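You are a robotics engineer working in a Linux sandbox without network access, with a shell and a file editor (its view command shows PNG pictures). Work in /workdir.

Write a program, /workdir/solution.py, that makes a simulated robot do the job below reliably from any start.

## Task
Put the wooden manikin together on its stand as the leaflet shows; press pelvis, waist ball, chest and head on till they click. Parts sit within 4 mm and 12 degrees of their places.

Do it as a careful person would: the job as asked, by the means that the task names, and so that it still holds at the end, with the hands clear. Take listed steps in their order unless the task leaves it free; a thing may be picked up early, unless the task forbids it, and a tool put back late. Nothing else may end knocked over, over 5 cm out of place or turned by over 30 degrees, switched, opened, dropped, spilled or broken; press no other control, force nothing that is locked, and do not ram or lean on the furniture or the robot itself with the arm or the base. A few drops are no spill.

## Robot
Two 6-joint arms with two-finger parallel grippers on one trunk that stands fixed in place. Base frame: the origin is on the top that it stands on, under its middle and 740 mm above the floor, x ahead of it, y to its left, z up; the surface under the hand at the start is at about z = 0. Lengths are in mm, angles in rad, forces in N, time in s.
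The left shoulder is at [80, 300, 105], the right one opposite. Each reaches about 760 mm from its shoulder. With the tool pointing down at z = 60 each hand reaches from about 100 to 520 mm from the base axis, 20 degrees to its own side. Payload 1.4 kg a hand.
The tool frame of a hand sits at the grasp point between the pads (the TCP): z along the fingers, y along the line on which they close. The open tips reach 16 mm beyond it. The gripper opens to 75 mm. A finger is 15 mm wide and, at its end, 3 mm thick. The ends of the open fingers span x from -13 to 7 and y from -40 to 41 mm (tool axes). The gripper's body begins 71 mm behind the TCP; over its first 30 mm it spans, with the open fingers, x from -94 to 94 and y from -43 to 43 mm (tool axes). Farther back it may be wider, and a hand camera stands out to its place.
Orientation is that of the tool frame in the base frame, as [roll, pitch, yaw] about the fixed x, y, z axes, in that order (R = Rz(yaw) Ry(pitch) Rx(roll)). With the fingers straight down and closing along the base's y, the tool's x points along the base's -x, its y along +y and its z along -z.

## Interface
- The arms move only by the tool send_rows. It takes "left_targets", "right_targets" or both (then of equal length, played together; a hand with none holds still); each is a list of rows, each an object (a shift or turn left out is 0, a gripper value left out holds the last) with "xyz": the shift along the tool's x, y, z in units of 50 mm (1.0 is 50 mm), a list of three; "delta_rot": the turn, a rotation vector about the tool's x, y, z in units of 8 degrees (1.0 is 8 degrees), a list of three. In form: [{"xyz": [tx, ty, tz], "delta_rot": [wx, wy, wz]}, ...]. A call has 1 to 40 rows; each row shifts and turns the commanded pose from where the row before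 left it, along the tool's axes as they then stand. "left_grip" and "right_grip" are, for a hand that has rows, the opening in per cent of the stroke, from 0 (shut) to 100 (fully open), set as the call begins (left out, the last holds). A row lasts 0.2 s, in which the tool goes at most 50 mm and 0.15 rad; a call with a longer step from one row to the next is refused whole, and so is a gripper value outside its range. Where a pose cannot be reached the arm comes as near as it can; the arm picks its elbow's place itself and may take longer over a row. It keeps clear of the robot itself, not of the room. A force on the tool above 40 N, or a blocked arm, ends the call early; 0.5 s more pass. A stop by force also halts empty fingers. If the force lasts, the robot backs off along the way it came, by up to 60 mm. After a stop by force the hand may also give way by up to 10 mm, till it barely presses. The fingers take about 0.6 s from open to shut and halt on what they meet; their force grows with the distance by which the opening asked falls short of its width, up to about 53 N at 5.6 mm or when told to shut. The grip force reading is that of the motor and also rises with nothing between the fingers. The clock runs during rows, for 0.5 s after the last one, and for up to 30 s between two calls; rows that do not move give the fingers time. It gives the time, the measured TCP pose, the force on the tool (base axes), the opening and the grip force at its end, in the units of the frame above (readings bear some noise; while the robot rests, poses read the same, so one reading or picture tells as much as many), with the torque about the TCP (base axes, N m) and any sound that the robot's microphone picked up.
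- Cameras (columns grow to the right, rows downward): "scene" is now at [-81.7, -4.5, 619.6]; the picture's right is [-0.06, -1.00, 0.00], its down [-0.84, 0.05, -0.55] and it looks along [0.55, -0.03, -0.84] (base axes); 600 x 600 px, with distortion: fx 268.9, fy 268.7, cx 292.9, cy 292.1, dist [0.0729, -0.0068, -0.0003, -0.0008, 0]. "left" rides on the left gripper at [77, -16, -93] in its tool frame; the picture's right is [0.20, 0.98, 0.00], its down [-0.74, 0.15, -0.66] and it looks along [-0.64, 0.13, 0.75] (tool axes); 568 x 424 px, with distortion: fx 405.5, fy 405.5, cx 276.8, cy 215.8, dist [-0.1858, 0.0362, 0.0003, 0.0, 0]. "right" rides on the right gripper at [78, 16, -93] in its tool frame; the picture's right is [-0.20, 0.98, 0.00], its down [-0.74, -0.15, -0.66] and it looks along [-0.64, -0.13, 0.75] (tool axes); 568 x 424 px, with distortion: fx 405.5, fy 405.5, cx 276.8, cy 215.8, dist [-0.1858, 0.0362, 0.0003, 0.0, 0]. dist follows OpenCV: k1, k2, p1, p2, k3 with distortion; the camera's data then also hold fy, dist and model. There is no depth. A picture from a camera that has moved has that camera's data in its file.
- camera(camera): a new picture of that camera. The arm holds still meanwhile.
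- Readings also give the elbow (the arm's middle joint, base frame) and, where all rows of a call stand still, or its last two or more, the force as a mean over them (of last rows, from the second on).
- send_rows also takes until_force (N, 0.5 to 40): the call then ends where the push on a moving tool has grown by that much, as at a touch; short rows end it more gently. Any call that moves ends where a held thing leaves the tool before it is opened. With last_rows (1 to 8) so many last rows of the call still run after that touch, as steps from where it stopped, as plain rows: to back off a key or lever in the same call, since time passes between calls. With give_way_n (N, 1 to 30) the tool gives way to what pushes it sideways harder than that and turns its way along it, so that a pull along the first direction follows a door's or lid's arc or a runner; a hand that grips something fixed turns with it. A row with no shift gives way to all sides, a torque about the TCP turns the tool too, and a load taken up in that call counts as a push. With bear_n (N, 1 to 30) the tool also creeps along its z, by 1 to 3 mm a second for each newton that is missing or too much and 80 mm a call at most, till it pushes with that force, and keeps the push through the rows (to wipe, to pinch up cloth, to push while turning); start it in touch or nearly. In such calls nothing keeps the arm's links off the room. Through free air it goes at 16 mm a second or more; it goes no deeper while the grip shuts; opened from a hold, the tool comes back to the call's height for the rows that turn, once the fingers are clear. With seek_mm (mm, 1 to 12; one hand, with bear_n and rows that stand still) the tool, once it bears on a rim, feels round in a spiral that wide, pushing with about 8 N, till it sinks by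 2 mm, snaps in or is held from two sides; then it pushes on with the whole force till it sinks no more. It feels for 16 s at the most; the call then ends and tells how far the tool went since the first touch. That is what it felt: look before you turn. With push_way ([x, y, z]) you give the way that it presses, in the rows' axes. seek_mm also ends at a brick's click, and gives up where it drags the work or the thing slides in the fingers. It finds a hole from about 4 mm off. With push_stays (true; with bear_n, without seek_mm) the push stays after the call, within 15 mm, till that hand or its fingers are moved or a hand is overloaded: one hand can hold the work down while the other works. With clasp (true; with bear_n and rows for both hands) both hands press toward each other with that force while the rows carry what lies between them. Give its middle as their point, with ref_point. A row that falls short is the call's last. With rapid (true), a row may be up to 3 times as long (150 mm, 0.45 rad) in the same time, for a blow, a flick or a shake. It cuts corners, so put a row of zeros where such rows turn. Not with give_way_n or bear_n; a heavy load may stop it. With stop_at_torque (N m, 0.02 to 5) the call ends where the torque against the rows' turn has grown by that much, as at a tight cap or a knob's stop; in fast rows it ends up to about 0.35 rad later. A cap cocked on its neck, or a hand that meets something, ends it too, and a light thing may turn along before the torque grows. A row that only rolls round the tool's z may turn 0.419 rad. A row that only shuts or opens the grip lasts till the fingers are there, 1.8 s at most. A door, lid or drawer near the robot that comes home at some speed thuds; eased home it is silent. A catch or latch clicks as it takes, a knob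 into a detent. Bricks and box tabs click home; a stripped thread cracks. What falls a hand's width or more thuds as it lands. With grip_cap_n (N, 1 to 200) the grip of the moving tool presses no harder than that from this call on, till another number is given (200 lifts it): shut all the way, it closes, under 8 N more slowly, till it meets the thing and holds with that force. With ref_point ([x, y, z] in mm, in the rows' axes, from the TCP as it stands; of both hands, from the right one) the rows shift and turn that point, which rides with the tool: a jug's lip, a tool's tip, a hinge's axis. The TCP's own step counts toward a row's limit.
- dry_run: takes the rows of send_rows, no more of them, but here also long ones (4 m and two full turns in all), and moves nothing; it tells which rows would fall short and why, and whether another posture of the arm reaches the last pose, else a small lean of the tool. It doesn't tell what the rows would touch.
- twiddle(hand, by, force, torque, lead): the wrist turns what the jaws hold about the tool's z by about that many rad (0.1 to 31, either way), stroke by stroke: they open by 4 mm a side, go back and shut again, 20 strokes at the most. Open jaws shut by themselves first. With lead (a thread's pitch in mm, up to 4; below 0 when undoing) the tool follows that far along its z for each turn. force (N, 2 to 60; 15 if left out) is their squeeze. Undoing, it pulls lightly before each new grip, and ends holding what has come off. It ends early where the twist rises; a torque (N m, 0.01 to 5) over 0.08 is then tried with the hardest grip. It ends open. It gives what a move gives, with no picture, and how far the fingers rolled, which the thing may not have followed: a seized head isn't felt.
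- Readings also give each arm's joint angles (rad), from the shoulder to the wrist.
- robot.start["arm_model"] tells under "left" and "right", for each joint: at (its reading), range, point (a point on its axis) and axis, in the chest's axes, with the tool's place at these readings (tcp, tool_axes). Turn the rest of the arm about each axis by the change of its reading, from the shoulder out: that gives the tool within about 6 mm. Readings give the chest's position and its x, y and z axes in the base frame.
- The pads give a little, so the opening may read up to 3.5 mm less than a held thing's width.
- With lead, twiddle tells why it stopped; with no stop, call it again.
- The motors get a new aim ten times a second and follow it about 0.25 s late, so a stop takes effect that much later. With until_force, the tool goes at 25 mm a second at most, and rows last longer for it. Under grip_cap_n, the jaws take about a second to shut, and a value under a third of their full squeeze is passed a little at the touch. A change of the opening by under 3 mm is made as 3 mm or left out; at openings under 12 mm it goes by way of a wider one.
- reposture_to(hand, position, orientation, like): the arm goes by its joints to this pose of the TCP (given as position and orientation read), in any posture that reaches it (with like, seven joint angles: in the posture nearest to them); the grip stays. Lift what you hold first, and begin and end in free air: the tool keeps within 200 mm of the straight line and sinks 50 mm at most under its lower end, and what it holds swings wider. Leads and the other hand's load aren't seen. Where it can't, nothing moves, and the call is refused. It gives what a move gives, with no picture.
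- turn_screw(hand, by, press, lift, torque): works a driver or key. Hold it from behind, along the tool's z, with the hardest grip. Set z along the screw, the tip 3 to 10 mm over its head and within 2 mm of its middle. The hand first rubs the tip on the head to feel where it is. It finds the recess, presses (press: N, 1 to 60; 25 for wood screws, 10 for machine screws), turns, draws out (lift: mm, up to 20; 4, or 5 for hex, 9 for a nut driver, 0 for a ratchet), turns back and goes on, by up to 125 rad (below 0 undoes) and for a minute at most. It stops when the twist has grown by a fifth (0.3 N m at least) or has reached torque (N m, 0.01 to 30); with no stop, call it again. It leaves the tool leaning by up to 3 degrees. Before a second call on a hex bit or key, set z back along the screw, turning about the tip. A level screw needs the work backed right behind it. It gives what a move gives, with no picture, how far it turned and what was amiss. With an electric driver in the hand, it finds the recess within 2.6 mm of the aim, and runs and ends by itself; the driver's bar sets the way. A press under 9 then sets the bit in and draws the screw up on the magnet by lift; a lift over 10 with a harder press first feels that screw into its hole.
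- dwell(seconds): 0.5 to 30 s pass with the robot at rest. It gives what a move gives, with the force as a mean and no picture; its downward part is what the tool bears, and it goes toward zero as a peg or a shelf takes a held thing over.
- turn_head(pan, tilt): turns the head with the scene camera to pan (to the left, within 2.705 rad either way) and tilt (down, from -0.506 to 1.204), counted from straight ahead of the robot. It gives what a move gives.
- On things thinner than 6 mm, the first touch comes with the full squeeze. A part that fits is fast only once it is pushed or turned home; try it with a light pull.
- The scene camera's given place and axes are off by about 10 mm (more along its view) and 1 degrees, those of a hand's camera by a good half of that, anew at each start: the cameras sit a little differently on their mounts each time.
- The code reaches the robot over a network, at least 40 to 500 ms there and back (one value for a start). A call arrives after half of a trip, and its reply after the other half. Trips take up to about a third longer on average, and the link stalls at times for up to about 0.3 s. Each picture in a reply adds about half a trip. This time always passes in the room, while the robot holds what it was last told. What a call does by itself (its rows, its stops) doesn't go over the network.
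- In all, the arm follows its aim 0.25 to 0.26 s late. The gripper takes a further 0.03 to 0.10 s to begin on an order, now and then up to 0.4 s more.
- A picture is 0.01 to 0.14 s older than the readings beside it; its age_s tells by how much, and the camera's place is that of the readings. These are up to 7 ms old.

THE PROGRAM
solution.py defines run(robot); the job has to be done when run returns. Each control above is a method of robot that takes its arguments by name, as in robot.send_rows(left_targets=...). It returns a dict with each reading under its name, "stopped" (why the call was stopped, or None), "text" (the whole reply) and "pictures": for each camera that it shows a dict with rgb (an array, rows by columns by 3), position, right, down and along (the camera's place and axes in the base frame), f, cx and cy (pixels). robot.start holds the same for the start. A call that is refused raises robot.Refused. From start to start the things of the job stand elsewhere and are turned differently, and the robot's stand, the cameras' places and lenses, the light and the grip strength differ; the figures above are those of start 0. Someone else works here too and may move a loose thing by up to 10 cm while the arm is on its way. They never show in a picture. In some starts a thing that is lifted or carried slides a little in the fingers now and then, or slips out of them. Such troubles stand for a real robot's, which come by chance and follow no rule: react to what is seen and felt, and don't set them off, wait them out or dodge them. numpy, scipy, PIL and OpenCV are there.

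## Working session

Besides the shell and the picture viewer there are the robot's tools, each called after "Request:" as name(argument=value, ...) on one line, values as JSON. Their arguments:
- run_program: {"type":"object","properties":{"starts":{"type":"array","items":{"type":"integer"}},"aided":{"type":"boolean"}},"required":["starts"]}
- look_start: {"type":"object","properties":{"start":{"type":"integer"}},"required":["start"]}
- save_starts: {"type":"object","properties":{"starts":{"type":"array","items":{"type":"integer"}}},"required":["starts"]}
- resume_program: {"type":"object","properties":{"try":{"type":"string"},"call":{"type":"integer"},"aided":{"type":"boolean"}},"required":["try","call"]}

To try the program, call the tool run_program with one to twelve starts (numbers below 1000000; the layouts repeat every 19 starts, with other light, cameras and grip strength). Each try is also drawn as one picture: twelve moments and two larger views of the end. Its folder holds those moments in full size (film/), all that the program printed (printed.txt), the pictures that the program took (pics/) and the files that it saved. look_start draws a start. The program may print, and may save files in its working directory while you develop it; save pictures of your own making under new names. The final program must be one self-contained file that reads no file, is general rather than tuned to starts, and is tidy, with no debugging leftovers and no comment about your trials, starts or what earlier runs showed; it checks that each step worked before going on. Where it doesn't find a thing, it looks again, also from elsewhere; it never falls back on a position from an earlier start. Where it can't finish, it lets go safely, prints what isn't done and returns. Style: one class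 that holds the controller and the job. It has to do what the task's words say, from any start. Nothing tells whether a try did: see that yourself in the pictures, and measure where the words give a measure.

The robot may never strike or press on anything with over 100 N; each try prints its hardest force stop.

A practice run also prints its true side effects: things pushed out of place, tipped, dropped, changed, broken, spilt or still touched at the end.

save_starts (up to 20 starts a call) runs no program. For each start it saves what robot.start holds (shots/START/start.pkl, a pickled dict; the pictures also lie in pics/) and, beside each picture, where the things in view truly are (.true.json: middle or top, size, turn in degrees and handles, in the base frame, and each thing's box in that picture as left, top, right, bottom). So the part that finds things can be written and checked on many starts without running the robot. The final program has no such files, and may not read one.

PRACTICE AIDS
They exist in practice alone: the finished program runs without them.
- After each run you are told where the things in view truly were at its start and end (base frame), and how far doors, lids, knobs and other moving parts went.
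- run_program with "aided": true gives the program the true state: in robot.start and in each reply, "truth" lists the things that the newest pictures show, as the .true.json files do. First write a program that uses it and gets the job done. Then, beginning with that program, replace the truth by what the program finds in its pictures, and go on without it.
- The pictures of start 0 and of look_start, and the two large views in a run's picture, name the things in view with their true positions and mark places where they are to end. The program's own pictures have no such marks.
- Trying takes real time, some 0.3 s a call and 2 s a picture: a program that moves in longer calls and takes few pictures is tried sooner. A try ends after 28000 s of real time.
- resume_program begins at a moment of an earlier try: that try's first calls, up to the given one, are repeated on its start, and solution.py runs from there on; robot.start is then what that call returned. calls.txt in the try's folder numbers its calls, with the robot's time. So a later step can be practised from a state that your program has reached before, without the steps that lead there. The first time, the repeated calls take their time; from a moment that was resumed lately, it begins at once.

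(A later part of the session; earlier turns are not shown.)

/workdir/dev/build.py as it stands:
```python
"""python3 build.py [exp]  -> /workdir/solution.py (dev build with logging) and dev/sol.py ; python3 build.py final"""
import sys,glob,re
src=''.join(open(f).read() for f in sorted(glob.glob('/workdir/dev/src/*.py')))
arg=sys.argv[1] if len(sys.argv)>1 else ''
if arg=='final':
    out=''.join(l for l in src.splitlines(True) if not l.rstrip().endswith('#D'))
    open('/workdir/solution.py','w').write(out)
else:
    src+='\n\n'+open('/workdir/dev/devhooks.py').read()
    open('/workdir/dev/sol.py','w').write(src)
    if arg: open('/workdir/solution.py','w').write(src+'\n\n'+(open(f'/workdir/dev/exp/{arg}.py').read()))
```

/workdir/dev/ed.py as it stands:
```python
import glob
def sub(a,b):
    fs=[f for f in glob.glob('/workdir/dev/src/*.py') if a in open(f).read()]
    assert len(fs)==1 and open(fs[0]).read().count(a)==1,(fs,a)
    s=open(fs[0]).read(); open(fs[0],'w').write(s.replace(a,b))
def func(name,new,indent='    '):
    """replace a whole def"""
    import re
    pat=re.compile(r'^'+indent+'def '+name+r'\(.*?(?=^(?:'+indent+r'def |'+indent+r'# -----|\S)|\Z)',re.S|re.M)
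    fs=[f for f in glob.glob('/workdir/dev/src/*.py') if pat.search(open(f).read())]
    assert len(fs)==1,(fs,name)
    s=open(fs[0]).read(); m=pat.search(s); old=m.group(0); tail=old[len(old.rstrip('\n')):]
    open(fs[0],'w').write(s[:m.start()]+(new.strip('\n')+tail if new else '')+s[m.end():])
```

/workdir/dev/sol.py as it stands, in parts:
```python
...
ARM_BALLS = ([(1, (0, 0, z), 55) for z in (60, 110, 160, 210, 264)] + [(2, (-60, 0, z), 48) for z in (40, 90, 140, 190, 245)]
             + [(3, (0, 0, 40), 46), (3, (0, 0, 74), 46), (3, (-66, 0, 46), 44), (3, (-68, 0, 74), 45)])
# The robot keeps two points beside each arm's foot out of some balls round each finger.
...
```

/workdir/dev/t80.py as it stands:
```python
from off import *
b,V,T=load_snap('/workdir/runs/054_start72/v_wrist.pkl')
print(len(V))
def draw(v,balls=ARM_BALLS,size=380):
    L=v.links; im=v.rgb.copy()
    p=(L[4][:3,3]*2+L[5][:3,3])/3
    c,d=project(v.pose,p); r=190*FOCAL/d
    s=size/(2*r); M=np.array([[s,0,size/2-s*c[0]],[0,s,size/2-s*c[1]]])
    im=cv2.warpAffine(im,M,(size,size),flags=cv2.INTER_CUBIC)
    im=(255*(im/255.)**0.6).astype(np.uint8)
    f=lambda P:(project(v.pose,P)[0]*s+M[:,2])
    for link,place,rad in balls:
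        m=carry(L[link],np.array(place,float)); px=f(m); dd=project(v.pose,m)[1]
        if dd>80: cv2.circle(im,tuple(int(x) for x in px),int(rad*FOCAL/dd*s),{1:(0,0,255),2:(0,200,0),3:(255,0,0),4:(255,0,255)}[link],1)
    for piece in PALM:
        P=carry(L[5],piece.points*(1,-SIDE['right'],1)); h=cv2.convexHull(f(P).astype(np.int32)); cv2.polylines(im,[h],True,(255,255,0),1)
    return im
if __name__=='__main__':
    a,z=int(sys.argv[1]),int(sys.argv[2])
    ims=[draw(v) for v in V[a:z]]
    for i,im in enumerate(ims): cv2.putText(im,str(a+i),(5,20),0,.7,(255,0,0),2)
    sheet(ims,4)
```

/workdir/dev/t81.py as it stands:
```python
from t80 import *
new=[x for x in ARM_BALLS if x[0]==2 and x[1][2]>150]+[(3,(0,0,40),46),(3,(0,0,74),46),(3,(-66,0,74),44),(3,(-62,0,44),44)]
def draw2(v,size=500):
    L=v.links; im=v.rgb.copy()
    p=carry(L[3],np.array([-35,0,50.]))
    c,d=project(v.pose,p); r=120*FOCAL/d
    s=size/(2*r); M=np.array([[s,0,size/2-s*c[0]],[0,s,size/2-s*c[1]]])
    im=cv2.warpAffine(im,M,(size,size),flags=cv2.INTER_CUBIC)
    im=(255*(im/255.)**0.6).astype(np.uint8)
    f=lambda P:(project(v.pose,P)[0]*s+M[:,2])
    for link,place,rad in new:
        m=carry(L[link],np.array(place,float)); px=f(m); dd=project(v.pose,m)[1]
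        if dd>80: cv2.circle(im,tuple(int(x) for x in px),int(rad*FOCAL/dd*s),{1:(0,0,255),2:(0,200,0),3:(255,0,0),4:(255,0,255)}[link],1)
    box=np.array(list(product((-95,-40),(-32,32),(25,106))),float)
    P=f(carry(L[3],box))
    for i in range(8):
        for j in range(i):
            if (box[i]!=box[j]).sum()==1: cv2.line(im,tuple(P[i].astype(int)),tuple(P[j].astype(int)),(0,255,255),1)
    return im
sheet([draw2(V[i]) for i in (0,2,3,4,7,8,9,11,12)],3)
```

```bash
cd /workdir/dev && cat src/00_head.py src/25_kinds.py src/40_edges.py
```

```text
"""Puts the wooden drawing manikin together on its stand.

Lengths are in mm, angles in rad. A pose is a 4 x 4 matrix. A part's own frame has its origin in the
middle of its underside and its z along its length.
"""
from contextlib import suppress
from itertools import combinations, product
from types import SimpleNamespace as Record

import cv2
import numpy as np
from scipy import ndimage, sparse
from scipy.sparse.csgraph import connected_components
from scipy.spatial import ConvexHull, cKDTree
from scipy.spatial.distance import cdist
from scipy.spatial.transform import Rotation
from scipy.special import softmax

HANDS = ("left", "right")
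SIDE = {"left": 1.0, "right": -1.0}
OTHER = {"left": "right", "right": "left"}
UP = np.array([0.0, 0.0, 1.0])


# ---------------------------------------------------------------- poses

def turn(vector):
    """The rotation matrix of a rotation vector, or of each of several."""
    return Rotation.from_rotvec(np.asarray(vector, float)).as_matrix()


def turn_vector(matrix):
    return Rotation.from_matrix(matrix).as_rotvec()


def about(axis, angle):
    """The rotation matrix about axis 0, 1 or 2, for an angle or an array of angles."""
    angle = np.asarray(angle, float)
    i, j = (axis + 1) % 3, (axis + 2) % 3
    matrix = np.zeros(angle.shape + (3, 3))
    matrix[..., axis, axis] = 1
    matrix[..., i, i] = matrix[..., j, j] = np.cos(angle)
    matrix[..., j, i] = np.sin(angle)
    matrix[..., i, j] = -np.sin(angle)
    return matrix


def make_pose(rotation=np.eye(3), position=(0, 0, 0)):
    rotation, position = np.asarray(rotation, float), np.asarray(position, float)
    pose = np.zeros(np.broadcast_shapes(rotation.shape[:-2], position.shape[:-1]) + (4, 4))
    pose[..., :3, :3], pose[..., :3, 3], pose[..., 3, 3] = rotation, position, 1
    return pose


def shift(vector):
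    return make_pose(position=vector)


def inverse(pose):
    back = np.swapaxes(pose[..., :3, :3], -1, -2)
    return make_pose(back, -(back @ pose[..., :3, 3:])[..., 0])


def carry(pose, points):
    """Points given in a pose's frame, in the frame that the pose is given in."""
    origin = pose[:3, 3] if pose.ndim == 2 else pose[..., None, :3, 3]
    return np.asarray(points, float) @ np.swapaxes(pose[..., :3, :3], -1, -2) + origin


def nudge(pose, step):
    """The pose shifted by step[:3] and turned about its own origin by step[3:], both in the base axes."""
    return make_pose(turn(step[3:]) @ pose[:3, :3], pose[:3, 3] + step[:3])


def deviation(pose, reference):
    """The nudge that takes the reference to the pose."""
    return np.r_[pose[:3, 3] - reference[:3, 3], turn_vector(pose[:3, :3] @ reference[:3, :3].T)]


def unit(vector):
    vector = np.asarray(vector, float)
    return vector / np.maximum(np.linalg.norm(vector, axis=-1, keepdims=True), 1e-12)


def cross_matrix(vector):
    return np.cross(np.eye(3), np.asarray(vector, float)[..., None, :])


def angle_between(a, b):
    return np.arccos(np.clip(np.sum(unit(a) * unit(b), -1), -1, 1))


def heading_of(pose):
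    return np.arctan2(pose[1, 0], pose[0, 0])




# ---------------------------------------------------------------- the kit

BOARD_HALF, BOARD_TOP = np.array([250.0, 310.0]), 9.0
# The leaflet's face lies at x = foot + lean * z from the board's middle.
LEAFLET_FOOT, LEAFLET_LEAN, LEAFLET_HALF, LEAFLET_TOP = 43.0, 0.73, 212.0, 280.0
BOARD_PINS = np.array([(-100, 178), (-100, 118), (-180, 178), (-180, 118), (-180, -122), (-180, -193)])
LEG_SPREAD, ARM_SPREAD, PEG_LENGTH, ROD_TOP = 19.0, 22.0, 10.8, 168.6
LIMB = make_pose(about(0, 0.128), (0, 20.8, -0.9))                # an arm's shoulder, from the top of its pin
ARM_DROOP = make_pose(about(0, -0.05), (0, 0, 0.3))               # how an arm hangs in the play of its pin


def wood(heights, *radii, **options):
    return loft(np.column_stack([heights, *radii]), "wood", **options)


def peg(base, radius=2.28):
    return loft([(base + 0.05, radius), (base + PEG_LENGTH - 1, radius), (base + PEG_LENGTH, radius - 0.7)], "steel", corners=16)


def hole(middle=0.0, radius=2.7):
    return loft([(-0.1, radius), (-0.02, radius)], "hole", (0, middle, 0), corners=12)


def square(middle, half, heights, stuff):
    return block((-half, half), (middle - half, middle + half), heights, stuff)


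def sole():
    arc = np.linspace(0, np.pi / 2, 7)
    return solid([(way * (end - radius + (radius - bevel) * np.cos(a)), side * (9.3 - radius + (radius - bevel) * np.sin(a)), z)
                  for z, bevel in ((0, 0.7), (0.7, 0), (9.4, 0), (10.1, 0.7))
                  for way, end, radius in ((-1, 33.4, 8.1), (1, 11.8, 5.5)) for side in (1, -1) for a in arc], "wood")


def arm_pieces():
    """A bridge with a square pin under it, and the limb that hangs from its end."""
    limb = [ball(0, 9.3, -10, 10, "wood"), wood([-4, -19.9, -35.7, -51.5], [7.3, 8.3, 7.4, 5.7], corners=20),
            ball(-54.5, 6.4, -58.5, -50.5, "wood"), wood([-57.5, -70.8, -84.2, -97.5], [5.8, 6.8, 5.2, 4.2], corners=20),
            wood([-96.5, -105.7, -115, -120.8], [4.9, 7.6, 6.4, 2.7], [3.8, 4.2, 3.6, 1.5], corners=20)]
    return [bevelled((-6.2, 6.2), (-4.2, 20.8), (0, 6.2), "wood"), bevelled((-3, 3), (-3, 3), (-10.5, 1), "steel"),
            *(solid(carry(LIMB, piece.points), "wood") for piece in limb)]


def across(place, width, worth=0.0, headings=(0,), slopes=(0,), frame=np.eye(4)):
    """Lines through a place along which the fingers may close on a part; headings and slopes are in degrees."""
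    return [Record(frame=frame @ make_pose(about(2, np.radians(heading)) @ about(0, np.radians(slope)), place),
                   width=width, worth=worth) for heading, slope in product(headings, slopes)]


def make_grasps(points, lines):
    """The tool poses round some lines in which the closing fingers meet the part nowhere else.

    Some of them come again with the hand leaning to a side, for a part that lies close by something.
    """
    angles, depths = (part.ravel() for part in np.meshgrid(np.arange(0, 360, 6), [1, 5, 8, 11]))
    turns, backs = make_pose(about(1, np.radians(angles))), shift(np.outer(-depths, UP))
    holds = np.interp(depths, [1, 5, 8, 11], [0, -0.1, -0.5, -1.2])
    poses, widths, worth, fit = [np.zeros((0, 4, 4))], [], [], []
    for line in lines:
        local = carry(inverse(line.frame), points)
        beyond = np.abs(local[:, 1]) - line.width / 2
        local[(beyond > 0.3) & (beyond < 10), 1] = line.width / 2 + 2
        local = local[(beyond > 0.3) | (np.linalg.norm(local, axis=1) > 50)]
        clear = np.array([hand_distance("left", carry(inverse(tool), local), line.width + 1.4).min(initial=1) > 0.4
                          for tool in turns @ backs])
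        for lean in (0, 0.3, -0.3) if line.width > THIN else (0,):
            taken = clear & (depths > 5) & (angles % 12 == 0) if lean else clear
            poses.append(line.frame @ turns[taken] @ make_pose(about(0, lean)) @ backs[taken])
            widths += [line.width + 4 * abs(lean)] * taken.sum()
            worth += list(line.worth + holds[taken] - 25 * abs(lean))
            fit += [line.worth > MAKESHIFT and not lean] * taken.sum()
    return Record(poses=np.concatenate(poses), widths=np.array(widths), worth=np.array(worth), fit=np.array(fit))


def make_kind(name, pieces, height, symmetry=1, rests=(), lines=(), tight=0.0):
    """A kind of thing. Its symmetry about z is 1, 2 or 0 for round; its rests are (axis, degrees) from upright.

    A part that is pressed on till it clicks is tight on its peg over the last so many millimetres.
    """
    points = np.concatenate([piece.points for piece in pieces])
    low, high = points.min(0), points.max(0)
    fine, spins, core = skin(pieces, 4), symmetry or 30, None
    if rests:
        core = np.stack(np.meshgrid(*map(np.arange, low + 1, high, [4] * 3)), -1).reshape(-1, 3)
        core = core[distance_to(bundle(pieces, [0] * len(pieces)), core) < 0]
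    return Record(name=name, pieces=pieces, height=height, symmetry=symmetry, tight=tight, points=points,
                  middle=(low + high) / 2, radius=np.linalg.norm(points - (low + high) / 2, axis=1).max(),
                  rests=[about(axis, np.radians(degrees)) for axis, degrees in rests],
                  spins=make_pose(about(2, np.arange(spins) * 2 * np.pi / spins)),
                  wooden=np.array([piece.stuff == "wood" for piece in pieces]),
                  core=core, skin=fine, rough_skin=skin(pieces, 9), grasps=make_grasps(skin(pieces, 2.5) if lines else fine, sum(lines, [])))


MAKESHIFT = -1.5                    # the worth of a grasp that will do to shift a part but not to fit it
THIN = 6.0                          # a grasp that is narrower than this is on a peg
BOTH_WAYS, ALL_ROUND, ENDWISE = (0, 180), range(0, 360, 15), (90, -90)
FORE_AND_AFT = [way * heading for heading in range(50, 131, 8) for way in (1, -1)]
FOOT = make_kind(
    "foot", [sole(), ball(15.6, 7.7, 10.1, 20.1, "wood"), peg(20.1, 2.2), square(0, 3.3, (-0.1, -0.02), "hole")], 20.1,
    rests=[(0, 0), (0, 90), (0, -90), (1, 90), (1, -150)],
    lines=[*(across((x, 0, z), 18.6, 2.2 - 0.2 * z, BOTH_WAYS) for x, z in product((-21, -8, 5), (6, 9, 12))),
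           *(across((-10.8, 0, z), 45.2, 1.4 - 0.2 * z, (90, -90)) for z in (6, 9, 12)),
           across((0, 0, 26), 4.4, 0.2, ALL_ROUND), across((0, 0, 29), 4.4, 0.0, ALL_ROUND),
           across((-23, 0, 5), 10.1, MAKESHIFT, slopes=ENDWISE), across((0, 0, 16), 15.4, MAKESHIFT, ALL_ROUND[::2])])
SHIN = make_kind(
    "shin", [wood(np.linspace(0, 47.5, 7), [6.4, 7.3, 8.45, 9.45, 10.35, 10.2, 8.7]),
             ball(52.6, 8.7, 47.5, 58.1, "wood"), peg(58.1), hole()], 58.1, 0,
    rests=[(1, 0), (1, 84)],
    lines=[across((0, 0, 35), 20.8), across((0, 0, 53), 17.4, -1.2), across((0, 0, 14), 18, MAKESHIFT)])
THIGH = make_kind(
    "thigh", [wood(np.linspace(0, 52, 7), [7.75, 9.5, 10.7, 11.9, 13.05, 13.0, 11.0]),
              ball(55.3, 10.4, 52, 62.1, "wood"), peg(62.1), hole()], 62.1, 0,
    rests=[(1, 0), (1, 82)],
    lines=[across((0, 0, 39), 26.2), across((0, 0, 16), 22.6, MAKESHIFT), across((0, 0, 70), 4.6, MAKESHIFT)])
PELVIS = make_kind(
    "pelvis", [wood([0, 7.1, 12, 17.8, 25.6, 29.7], [17.8, 19.3, 19.05, 18.15, 15.1, 10.6],
                    [28.3, 31.2, 30.6, 29.4, 24.4, 16.5], power=2.7, corners=48),
               peg(29.7), hole(0, 2.2), hole(LEG_SPREAD, 3), hole(-LEG_SPREAD, 3)], 30.4, 2, tight=2.5,
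    rests=[(1, 0), (1, 90), (1, 140)],
    lines=[across((0, 0, 9), 38.6, 0, [90]), across((0, 0, 13), 38.6, -0.4, [90]),
           across((0, 0, 9), 62.2, -0.7), across((0, 0, 13), 62.2, -1.1),
           across((0, 11, 14.85), 29.7, MAKESHIFT, slopes=ENDWISE), across((0, 0, 37.5), 4.6, MAKESHIFT, ALL_ROUND[:12:2])])
WAIST = make_kind(
    "waist ball", [ball(11.4, 15, 0, 22.2, "wood"), peg(22.2), hole()], 22.5, 0, tight=2.5,
    rests=[(1, 0), (1, 70), (1, 125)],
    lines=[across((0, 0, 11.4), 30), across((0, 0, 14.5), 30, -0.4),
           across((0, 0, 11.4), 30, MAKESHIFT, slopes=(25, -25)), across((0, 0, 30), 4.6, MAKESHIFT)])
CHEST = make_kind(
    "chest", [wood([0, 8.8, 17.6, 27, 36.3, 44.6, 51.9], [12, 15, 16.7, 18.5, 19.2, 19.4, 17.8],
                   [19.1, 23.5, 26.2, 29.1, 30.3, 31.3, 28.9], power=2.75, corners=48),
              peg(51.9), hole(), *(square(y, 3.1, (51.9, 52), "hole") for y in (ARM_SPREAD, -ARM_SPREAD))], 52.2, 2, tight=2.5,
    rests=[(1, 0), (1, 85), (1, 145), (0, 75)],
    lines=[across((0, 0, 39), 38.8, 0, [90]), across((0, 0, 42), 62.6, -0.3),
           across((0, 13, 26), 51.9, MAKESHIFT, slopes=ENDWISE), across((9.5, 0, 26), 51.9, MAKESHIFT, slopes=ENDWISE),
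           across((0, 0, 59.5), 4.6, MAKESHIFT - 1, ALL_ROUND[:12:2])])
HEAD = make_kind(
    "head", [wood([9.9, 15.6, 21.3, 27.8, 34.3, 40.4, 45, 48], [8.1, 11.6, 13.8, 15.4, 15.8, 14.6, 11.4, 6.4]),
             wood([0, 10.9], [7.6, 7.6], corners=24), hole()], 48, 0, tight=8.4,
    rests=[(1, 0), (1, 77), (1, 100)],
    lines=[across((0, 0, 32.5), 31.6), across((0, 0, 32.5), 32.4, MAKESHIFT, slopes=(18, -18)),
           across((0, 0, 3), 15.2, MAKESHIFT), across((0, 0, 24), 48, MAKESHIFT, slopes=ENDWISE)])
ARM = make_kind(
    "arm", arm_pieces(), 9, rests=[(1, 90), (1, -90)],
    lines=[across((0, 6, 3.5), 12.4, 0.2, (90, -90)), across((0, 0, 0), 18.6, -0.2, FORE_AND_AFT[4:-4], (0, 12, -12), LIMB),
           across((0, 0, 0), 18.6, -0.6, FORE_AND_AFT[4:-4], (24, -24), LIMB),
           across((0, 0, -21), 16.6, -0.6, [*FORE_AND_AFT, *BOTH_WAYS], frame=LIMB),
           across((0, 0, -34), 15.8, -1.2, [*FORE_AND_AFT, *BOTH_WAYS], frame=LIMB),
           across((0, 0, -71), 13.6, MAKESHIFT, ALL_ROUND[::2], frame=LIMB)])
STAND = make_kind("stand", [loft([(0, 59.8), (13.9, 59.8), (17.8, 55.9)], "black", corners=72),
                            loft([(17.8, 1.85), (ROD_TOP, 1.85)], "steel", corners=12),
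                            *(square(y, 2.8, (17.8, 25.8), "steel") for y in (LEG_SPREAD, -LEG_SPREAD))], 17.8, 2)
POST = make_kind("post", [square(0, 7.8, (0, 134), "wood")], 134)
LOOSE_KINDS = (FOOT, FOOT, SHIN, SHIN, THIGH, THIGH, PELVIS, WAIST, CHEST, HEAD)


def figure_kind(seats):
    """The kind of thing that the stand is with the parts that are on their seats."""
    more = [solid(carry(seat.pose, piece.points), piece.stuff) for seat in seats if seat.pose is not None
            for piece in seat.kind.pieces if piece.middle[2] > 0 or piece.stuff != "hole"]
    return make_kind(STAND.name, STAND.pieces + more, STAND.height)


def make_thing(kind, pose=None):
    """A thing in the room. Its pose is None while it is not known; its haunt is where it was last known to rest.

    It counts as faint once it has been taken for gone though it had not moved.
    """
    return Record(identity=object(), kind=kind, pose=pose, haunt=None, faint=False, support=0.0, seen=0, stopovers=0)


def expect(thing, spreads, pose=None, frame=None):
    """Says where the next fit expects a thing, with the spreads of its place (x and y, z) and turn (tilt, yaw).

    The spreads hold at the thing's origin in the base axes, or else in the given frame.
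    """
    flat, height, tilt, yaw = spreads
    thing.pose = thing.prior = thing.pose if pose is None else pose
    frame = shift(thing.pose[:3, 3]) if frame is None else frame
    change = np.kron(np.eye(2), frame[:3, :3].T)
    change[:3, 3:] = frame[:3, :3].T @ cross_matrix(thing.pose[:3, 3] - frame[:3, 3])
    thing.firmness = change.T / np.array([flat, flat, height, tilt, tilt, yaw]) ** 2 @ change
    return thing


def upright(pose, height):
    return make_pose(about(2, heading_of(pose)), (*pose[:2, 3], height))


def middle_of(thing):
    return carry(thing.pose, thing.kind.middle)


def resting(kind, rotation, place):
    """The pose of a thing that rests, so turned, on a place."""
    return make_pose(rotation, place - np.r_[(rotation @ kind.middle)[:2], (kind.points @ rotation[2]).min()])


def headings(kind, rest, count):
    """A resting thing turned about the vertical in so many steps, less those in which it looks the same."""
    different = (1, count, count // 2)[kind.symmetry] if rest[2, 2] > 0.99 else count
    return about(2, np.arange(different) * 2 * np.pi / count) @ rest


def nearest_spin(kind, pose, like):
    """Of the poses in which a thing looks as it does in this one, the one that is turned most like another."""
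    if kind.symmetry:
        poses = pose @ kind.spins
        return poses[(poses[:, :3, :3] * like[:3, :3]).sum((1, 2)).argmax()]
    return make_pose(turn(np.cross(like[:3, 2], pose[:3, 2]) / np.sinc(angle_between(like[:3, 2], pose[:3, 2]) / np.pi))
                     @ like[:3, :3], pose[:3, 3])


def make_seats():
    """The parts' seats in the leaflet's order. A seat's pose, in the stand's frame, is None till it is filled."""
    def seat(name, kind, under, offset=0.0, lead=PEG_LENGTH):
        return Record(name=name, kind=kind, under=under, offset=offset, lead=lead, pose=None, fast=False)

    base = Record(kind=STAND, pose=np.eye(4))
    feet = [seat(hand + " foot", FOOT, base, SIDE[hand] * LEG_SPREAD, 8.0) for hand in HANDS]
    shins = [seat(hand + " shin", SHIN, foot) for hand, foot in zip(HANDS, feet)]
    thighs = [seat(hand + " thigh", THIGH, shin) for hand, shin in zip(HANDS, shins)]
    pelvis = seat("pelvis", PELVIS, thighs[0])
    waist = seat("waist ball", WAIST, pelvis)
    chest = seat("chest", CHEST, waist)
    arms = [seat(hand + " arm", ARM, chest, SIDE[hand] * ARM_SPREAD) for hand in HANDS]
    return [*feet, *shins, *thighs, pelvis, waist, chest, *arms, seat("head", HEAD, chest)]


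def seat_on_stand(seat):
    """Where a part belongs in the stand's frame, going by the part that it rests on. The pelvis goes by the rod."""
    pose = seat.under.pose @ shift((0, seat.offset, seat.under.kind.height))
    if seat.kind is PELVIS:
        return shift(UP * (pose[2, 3] + 0.3))
    if seat.offset:
        return pose @ make_pose(about(2, np.pi * (seat.kind is ARM and seat.offset < 0)))
    return pose @ make_pose(about(2, -heading_of(pose)))


# ---------------------------------------------------------------- outlines

EDGE_SPACING = 4.0
TONE_MIX = np.array([[0.3, 0.5, 0.2], [1.3, -1.3, 0], [0.55, 0.55, -1.1]], np.float32)


def outline(camera, piece, spacing=EDGE_SPACING):
    """Points on a solid's outline and its outward normals in the picture. The camera is in the solid's frame."""
    pixels, depth = project(camera, piece.points)
    if depth.min() < 15 or (pixels.max(0) < 0).any() or (pixels.min(0) > (WIDTH, HEIGHT)).any():
        return np.zeros((0, 3)), np.zeros((0, 2))
    ring = cv2.convexHull(pixels.astype(np.float32), returnPoints=False)[:, 0]
    following = np.roll(ring, -1)
    sides = pixels[following] - pixels[ring]
    lengths = np.linalg.norm(sides, axis=1)
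    ends = np.cumsum(lengths)
    places = np.arange(spacing / 2, ends[-1], spacing)
    k = np.searchsorted(ends, places)
    share = ((ends[k] - places) / lengths[k])[:, None]
    points = piece.points[ring[k]] * share + piece.points[following[k]] * (1 - share)
    return points, sides[k, ::-1] * (1, -1) / lengths[k, None]


def hidden_by(piece, eye, points, margin):
    """Which points a solid, grown by a margin, hides from the eye. All is in the solid's frame."""
    ways = points - eye
    along = np.clip(ways @ (piece.middle - eye) / (ways ** 2).sum(1), 0, 1)
    hidden = np.linalg.norm(eye + along[:, None] * ways - piece.middle, axis=1) < piece.radius + margin
    if hidden.any():
        rates = ways[hidden] @ piece.planes[:, :3].T + 1e-12
        crossing = (margin - piece.planes @ np.r_[eye, 1]) / rates
        hidden[hidden] = np.where(rates < 0, crossing, 0).max(1) < np.where(rates > 0, crossing, 1).min(1).clip(max=1)
    return hidden


def hand_screens(hand, tool, gap, palm=PALM[:1]):
    """A hand as rows of (solid, pose, margin, owner), for what it hides."""
    fingers = [(piece, tool @ np.diag([1, side, 1, 1]) @ shift((0, gap / 2, 0)), 1.2, None)
               for side in (1, -1) for piece in FINGER]
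    return fingers + [(piece, tool @ np.diag([1, -SIDE[hand], 1, 1]), 3.0, None) for piece in palm]


def visible_edges(view, thing, screens, spacing=EDGE_SPACING):
    """The points of a thing's outline that the view shows, in the thing's frame."""
    camera = inverse(thing.pose) @ view.pose
    pieces = thing.kind.pieces
    outlines = [outline(camera, piece, spacing) for piece in pieces]
    points, normals = (np.concatenate(parts) for parts in zip(*outlines))
    piece_of = np.repeat(np.arange(len(pieces)), [len(part) for part, _ in outlines])
    world = carry(thing.pose, points)
    seen = look_up(view.usable, project(view.pose, world)[0]) > 0.99 if len(points) else np.zeros(0, bool)
    if seen.any():
        for k, piece in enumerate(pieces):
            others = seen & (piece_of != k)
            seen[others] = ~hidden_by(piece, camera[:3, 3], points[others], 0.0)
        eye, middle = view.pose[:3, 3], carry(thing.pose, thing.kind.middle)
        along = np.clip((screens.middles - eye) @ (middle - eye) / np.sum((middle - eye) ** 2), 0, 1)
        aside = np.linalg.norm(eye + along[:, None] * (middle - eye) - screens.middles, axis=1)
        for k in np.nonzero(aside < screens.radii + thing.kind.radius)[0]:
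            piece, back, margin, owner = screens.rows[k]
            if owner is not thing:
                seen[seen] = ~hidden_by(piece, carry(back, eye), carry(back, world[seen]), margin)
    points, normals, piece_of = points[seen], normals[seen], piece_of[seen]
    inner = np.zeros(len(points), bool)
    for k, piece in enumerate(pieces):
        if piece.stuff == "wood":
            inner[piece_of != k] |= hidden_by(piece, camera[:3, 3], 2 * points[piece_of != k] - camera[:3, 3], 0.3)
    wooden = thing.kind.wooden[piece_of]
    keep = ~(inner & wooden)
    return Record(points=points[keep], normals=normals[keep], piece=piece_of[keep], wooden=wooden[keep])


def gather_screens(rows):
    return Record(rows=[(piece, inverse(pose), margin, owner) for piece, pose, margin, owner in rows],
                  middles=np.array([carry(pose, piece.middle) for piece, pose, _, _ in rows]),
                  radii=np.array([piece.radius + margin for piece, _, margin, _ in rows]))


def match_edges(view, pixels, normals, wooden, reach):
    """How far along each normal the picture's edge lies, and how sure that is, from 0 to 1."""
    steps = np.arange(-np.ceil(2 * reach) - 4, np.ceil(2 * reach) + 5)
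    lines = pixels[:, None] + steps[:, None] * normals[:, None]
    aside = normals[:, None, ::-1] * (1.3, -1.3)
    tones = sum(look_up(view.tones, lines + k * aside) for k in (-1, 0, 1)) / 3
    slope = np.linalg.norm(tones[:, 2:, :3] - tones[:, :-2, :3], axis=2)
    strength = slope / (tones[:, 1:-1, 0] + 25)
    inside, outside = tones[:, :-6, 3], tones[:, 6:, 3]
    fitting = np.where(wooden[:, None], (0.1 + inside) * (1.1 - 0.7 * outside * (outside > inside - 0.2)), 1.0)
    peak = (slope[:, 2:-2] >= slope[:, 1:-3]) & (slope[:, 2:-2] >= slope[:, 3:-1])
    sureness = peak * fitting * strength[:, 2:-2] ** 2 / (strength[:, 2:-2] ** 2 + 0.13 ** 2)
    best = (sureness * np.exp(-0.5 * (steps[3:-3] / (reach + 0.5)) ** 2)).argmax(1)
    rows = np.arange(len(best))
    before, at, after = (slope[rows, best + k] for k in (1, 2, 3))
    between = 0.5 * (before - after) / np.minimum(before - 2 * at + after, -1e-6)
    return steps[3:-3][best] + np.clip(between, -0.5, 0.5), sureness[rows, best].clip(max=1)


def measure_edges(view, thing, edge, reach):
    """Matches an outline's points. Gives how their misses change with nudges of the thing and of the view."""
    world = carry(thing.pose, edge.points)
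    edge.miss, edge.sure = match_edges(view, project(view.pose, world)[0], edge.normals, edge.wooden, reach)
    way = (edge.normals[:, None] @ pixel_change(view.pose, world))[:, 0]
    return np.c_[way, np.cross(world - thing.pose[:3, 3], way), -way, -np.cross(world - view.pose[:3, 3], way)]


# ---------------------------------------------------------------- colours and volumes

VOXEL = 3.0
# Planes that bound the wood's colour in (log red/green, log green/blue, log brightness).
WOOD_BOUNDS = np.array([[-3, 63, 6, -10.2], [-70, 94, 4.6, -6.1], [40, 18, 1.4, -2.4], [-55, 26, -0.8, 9.6]], np.float32)


def white_of(views):
    """The tint of the palest things that a camera has seen."""
    colours = np.concatenate([view.rgb[::6, ::6][view.filled[::6, ::6]] for view in views]).astype(np.float32) + 1
    colours = colours[colours.max(1) < 245]
    colours = colours[colours.min(1) >= np.percentile(colours.min(1), 88)]
    return np.median(colours / colours.mean(1, keepdims=True), 0)


def soft_step(value):
    return 0.5 + 0.5 * np.tanh(value / 2)


def woodiness(rgb):
    """From 0 to 1, how much each pixel looks like the manikin's wood."""
    red, green, blue = np.moveaxis(np.log(cv2.GaussianBlur(rgb, (0, 0), 1.0) + 4), -1, 0)
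    colour = np.dstack([red - green, green - blue, green - 4.7])
    return soft_step(colour @ WOOD_BOUNDS[:, :3].T + WOOD_BOUNDS[:, 3]).prod(2)


def darkness(view):
    """From 0 to 1, how much each pixel looks like the stand's dark grey."""
    light, red, yellow = np.moveaxis(cv2.GaussianBlur(view.tones[..., :3], (0, 0), 2), -1, 0)
    return soft_step((0.1 - np.hypot(red, yellow.clip(min=0)) / (light + 10)) / 0.02) * soft_step((130 - light) / 10)


def make_grid(xs, ys, zs):
    return np.stack(np.meshgrid(xs, ys, zs, indexing="ij"), -1).astype(np.float32)


def covered_by(camera, placed, grow):
    """The pixels that some (solid, pose) cover, and those within some pixels of them."""
    covered = np.zeros((HEIGHT, WIDTH), np.uint8)
    for piece, pose in placed:
        pixels, depth = project(camera, carry(pose, piece.points))
        if depth.min() > 5:
            cv2.fillConvexPoly(covered, cv2.convexHull(pixels.round().astype(np.int32)), 1)
    return cv2.dilate(covered, np.ones((2 * grow + 1,) * 2))


def mean_in_views(views, maps, masks, grid):
    """For each point, the mean of some maps over the views that show it; zero if fewer than two do."""
    points = grid.reshape(-1, 3)
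    sums, alive = np.zeros((len(points), 2), np.float32), np.arange(len(points))
    for view, values, mask in zip(views, maps, masks):
        if len(alive):
            pixels, depth = project(view.prior.astype(np.float32), points[alive])
            sums[alive] += look_up(cv2.merge([values * mask, mask]), pixels) * (depth > 30)[:, None]
            alive = alive[sums[alive, 1] - 4 * sums[alive, 0] < 2.5]
    return (sums[:, 0] / (sums[:, 1] + 0.3) * (sums[:, 1] > 1.5)).reshape(grid.shape[:-1])


def wood_volume(views, masks, grid):
    return mean_in_views(views, [view.tones[..., 3] for view in views], masks, grid) ** 2


def find_disc(views, near):
    """The place of the stand's dark disc near a point."""
    xs, ys = (np.arange(-160, 160, 4.0) + place for place in near[:2])
    grid = make_grid(xs, ys, [BOARD_TOP + STAND.height])
    dark = mean_in_views(views, map(darkness, views), [view.open for view in views], grid)[..., 0]
    radius = np.hypot(*np.mgrid[-18:19, -18:19]) * 4
    i, j = np.unravel_index(ndimage.correlate(dark, (radius < 58) - 1.0 * ((radius > 62) & (radius < 72))).argmax(), dark.shape)
    return np.array([xs[i], ys[j], BOARD_TOP])


def nearest_views(views, point, count):
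    """The nearest views that show a point."""
    shown = [(project(view.pose, point), view) for view in views]
    shown = [(depth, view) for (pixel, depth), view in shown if depth > 30 and look_up(view.open, pixel) > 0.5]
    return [view for _, view in sorted(shown, key=lambda row: row[0])[:count]]
```

```bash
cd /workdir/dev && sed -i 's/(3,(-66,0,74),44),(3,(-62,0,44),44)/(3,(-68,0,75),41),(3,(-68,0,55),39)/; s/^    box=np.array/    return im\n    box=np.array/; s/size=500/size=400/; s/(0,2,3,4,7,8,9,11,12)\],3/(0,2,3,4,7,8,9,11)],4/' t81.py && ./r t81.py
```

```text
15
```

View /workdir/tmp/a.png

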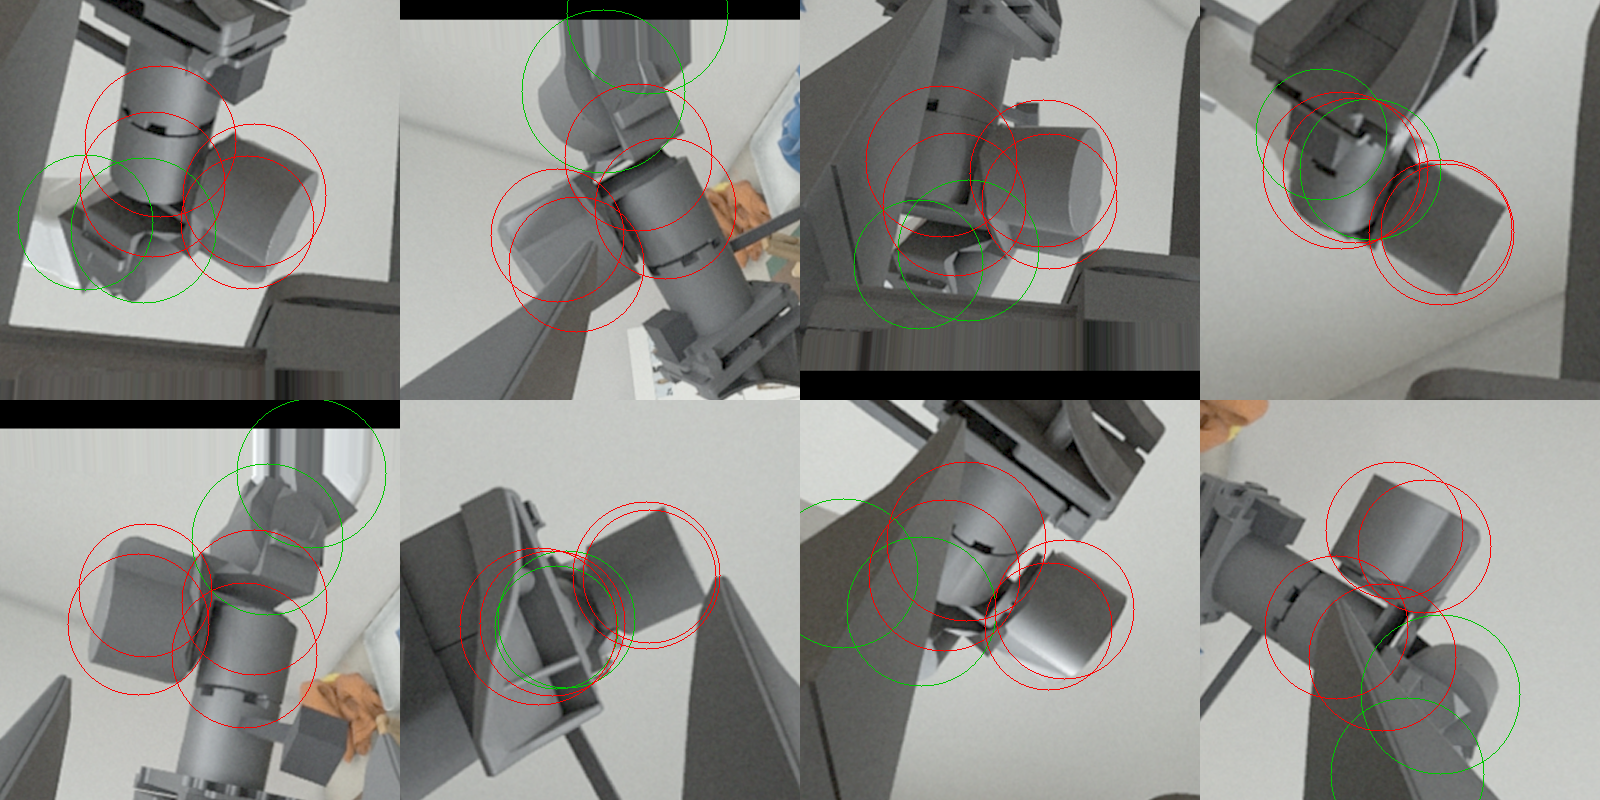

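```bash
cd /workdir/dev && python3 - <<'EOF'
from ed import *
sub("(3, (-66, 0, 46), 44), (3, (-68, 0, 74), 45)])","(3, (-68, 0, 55), 39), (3, (-68, 0, 75), 41)])")
EOF
python3 build.py main; grep -E "PLAN|SETBACK|LEFT head|handover|search|leant on|CHECKP|recheck stand|figure" ../runs/053_start40/log.txt | tail -42 | cut -c1-220; ls t7[6-9].py
```

```text
[356 954s] CHECKPOINT 356 745.8
[383 1036s] CHECKPOINT 383 795.1
[383 1042s] PLAN arm right fit 9 2.73 [ 358.51 -213.02  144.26] 18.6 [ 0.98 26.63  4.49] [-0.12 -0.73 -0.67]
[394 1064s] CHECKPOINT 394 824.4
[414 1113s] CHECKPOINT 414 857.0
[414 1116s] PLAN arm left fit 9 3.37 [361.33 246.68 144.48] 18.6 [-1.11 26.03  5.05] [ 0.14 -0.65 -0.74]
[427 1147s] CHECKPOINT 427 888.7
[447 1196s] CHECKPOINT 447 926.5
[459 1218s] search [269.36  50.69 216.28] 6
[459 1218s] recheck stand [ 0.23  0.37 -0.24 -0.01  0.04 -0.25] 0.61 1844
[459 1226s] CHECKPOINT 459 955.8
[459 1226s] PLAN adopt left arm
[459 1229s] CHECKPOINT 459 955.8
[459 1251s] PLAN push right [ 0. 95.  0.] [ 126.67 -304.64    6.69] [-0.6  -0.15 -0.79]
[461 1274s]   mv r 34  at [ 161.6 -294.9   61. ] lag [ 2.1  1.7 10.5] F [-2.7, 1.2, 7.3] gap 0.0 34.5  ['the right forearm leant on something, up to 14 N']
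[462 1277s]   mv r 8  at [ 135.8 -303.3   21.3] lag [-0.2 -1.   2. ] F [-0.6, 0.9, 1.3] gap 0.0 35.0  ['the right forearm leant on something, up to 14 N']
[468 1298s] CHECKPOINT 468 1023.1
[482 1326s] search [ 119.09 -210.28    0.  ] 6
[482 1328s] CHECKPOINT 482 1059.0
[482 1390s] PLAN push right [ 0. 95.  0.] [ 115.73 -266.58    8.06] [-0.59 -0.01 -0.81]
[493 1438s] CHECKPOINT 493 1134.3
[509 1496s] search [ 102.54 -173.53    0.  ] 6
[509 1500s] CHECKPOINT 509 1206.0
[509 1505s] PLAN head right fit 15 0.66 [ 126.93 -163.37    8.99] 31.6 [-7.65 -1.63 34.16] [ 0.96  0.2  -0.21]
[520 1526s] CHECKPOINT 520 1235.3
[524 1536s] SETBACK the right arm stopped: stopped in row 6 (right hand): the held thing left the tool; the commanded pose is now the measured one
[525 1537s] CHECKPOINT 525 1247.5
[537 1573s] search [ 142.7  -123.87    0.  ] 6
[537 1574s] CHECKPOINT 537 1291.4
[537 1580s] PLAN head right put down 15 2.64 [222.2  -65.34  17.04] 31.6 [-3.35  0.   36.22] [ 0.67 -0.   -0.74]
[547 1598s] SETBACK the right arm stopped: out of reach
[548 1600s] CHECKPOINT 548 1318.1
[550 1626s]   mv r 30  at [ 294.7 -136.7   77.2] lag [-1.   1.1  1.1] F [-0.8, 1.1, 1.0] gap 29.7 26.9  ['the right forearm leant on something, up to 6 N']
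[557 1640s] CHECKPOINT 557 1347.5
[557 1645s] PLAN head left fit 15 0.53 [ 300.56 -138.76    9.65] 31.6 [-0.74  0.   33.17] [ 0.74  0.   -0.67]
[569 1678s] CHECKPOINT 569 1382.2
[574 1698s] SETBACK the stand is not where it was
[575 1700s] CHECKPOINT 575 1400.3
[588 1750s] search [266.92  11.31   0.  ] 6
[588 1751s] figure [261.89  35.38   8.22] 0.66
[588 1752s] CHECKPOINT 588 1449.2
[616 1830s] LEFT head [ 0.35 -0.12 -0.14  0.62  0.29 -0.  ] 0.73 147 True
t76.py
t77.py
t78.py
t79.py
```

```bash
cd /workdir/dev && cat t79.py; echo ----; cat t78.py; sed -n '/^\[548 /,/^\[552 /p' ../runs/053_start40/log.txt | cut -c1-200
```

```text
from t30 import *
np.set_printoptions(precision=0,suppress=True,linewidth=220)
b,_=load('/workdir/runs/053_start40/ck_0548.pkl'); P=carry(b.figure.pose,b.figure.kind.skin)
def follow(h,path,step=28,rest=0):
    print(h,np.degrees([b.joints(h)]+path)); last=b.joints(h)
    if h=='right':
      for q in path:
        for x in np.linspace(last,q,9)[1:]:
            L=b.links(h,x); m,r=arm_balls(L); D=cdist(m,P); k=(D.min(1)-r).argmin(); p=P[D[k].argmin()]
            loc=carry(inverse(L[-1]),P); print(np.degrees(x),k,round((D.min(1)-r)[k]),p,carry(inverse(L[3]),p),'hand',round(hand_distance(h,loc,30).min()))
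        last=q
      raise SystemExit
    T=link_poses(h,path[-1])[-1]; b.reading[h+'_position']=T[:3,3]; b.reading[h+'_orientation']=Rotation.from_matrix(T[:3,:3]).as_euler('xyz')
b.follow=follow
b.deliver('right',[b.seats[-1]])
----
from t30 import *
np.set_printoptions(precision=0,suppress=True,linewidth=220)
for f,h in (('v_0551_held','right'),('v_0557_re','right'),('v_0561_re','left'),('v_0566_close','left'),('v_0569_held','left')):
    b,V,T=load_snap(f'/workdir/runs/053_start40/{f}.pkl'); L=b.links(h,b.joints(h)); m,r=arm_balls(L); P=carry(b.figure.pose,b.figure.kind.skin)
    D=cdist(m,P); print(f,np.degrees(b.joints(h)),D.min(1)-r); k=(D.min(1)-r).argmin(); p=P[D[k].argmin()]; print('    ',p,[carry(inverse(l),p) for l in L[1:4]])
[548 1600s] CHECKPOINT 548 1318.1
[548 1605s] placing costs [2.2  3.43 2.2   inf] 2.2
[549 1617s]   mv l 26  at [292.1 411.5 239.9] lag [-1.1 -1.2  1. ] F [-0.1, -2.1, -4.8] gap 74.9 0.1  
[550 1626s]   mv r 30  at [ 294.7 -136.7   77.2] lag [-1.   1.1  1.1] F [-0.8, 1.1, 1.0] gap 29.7 26.9  ['the right forearm leant on something, up to 6 N']
[551 1626s]   in hand [-0.32 -0.13  0.05  0.07  0.24  0.28] 0.67 59 side 0.41
[552 1629s]   mv r 6  at [ 294.9 -136.8   51.9] lag [-1.1  1.1  1. ] F [-0.1, -0.1, 0.4] gap 29.7 26.5  
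```

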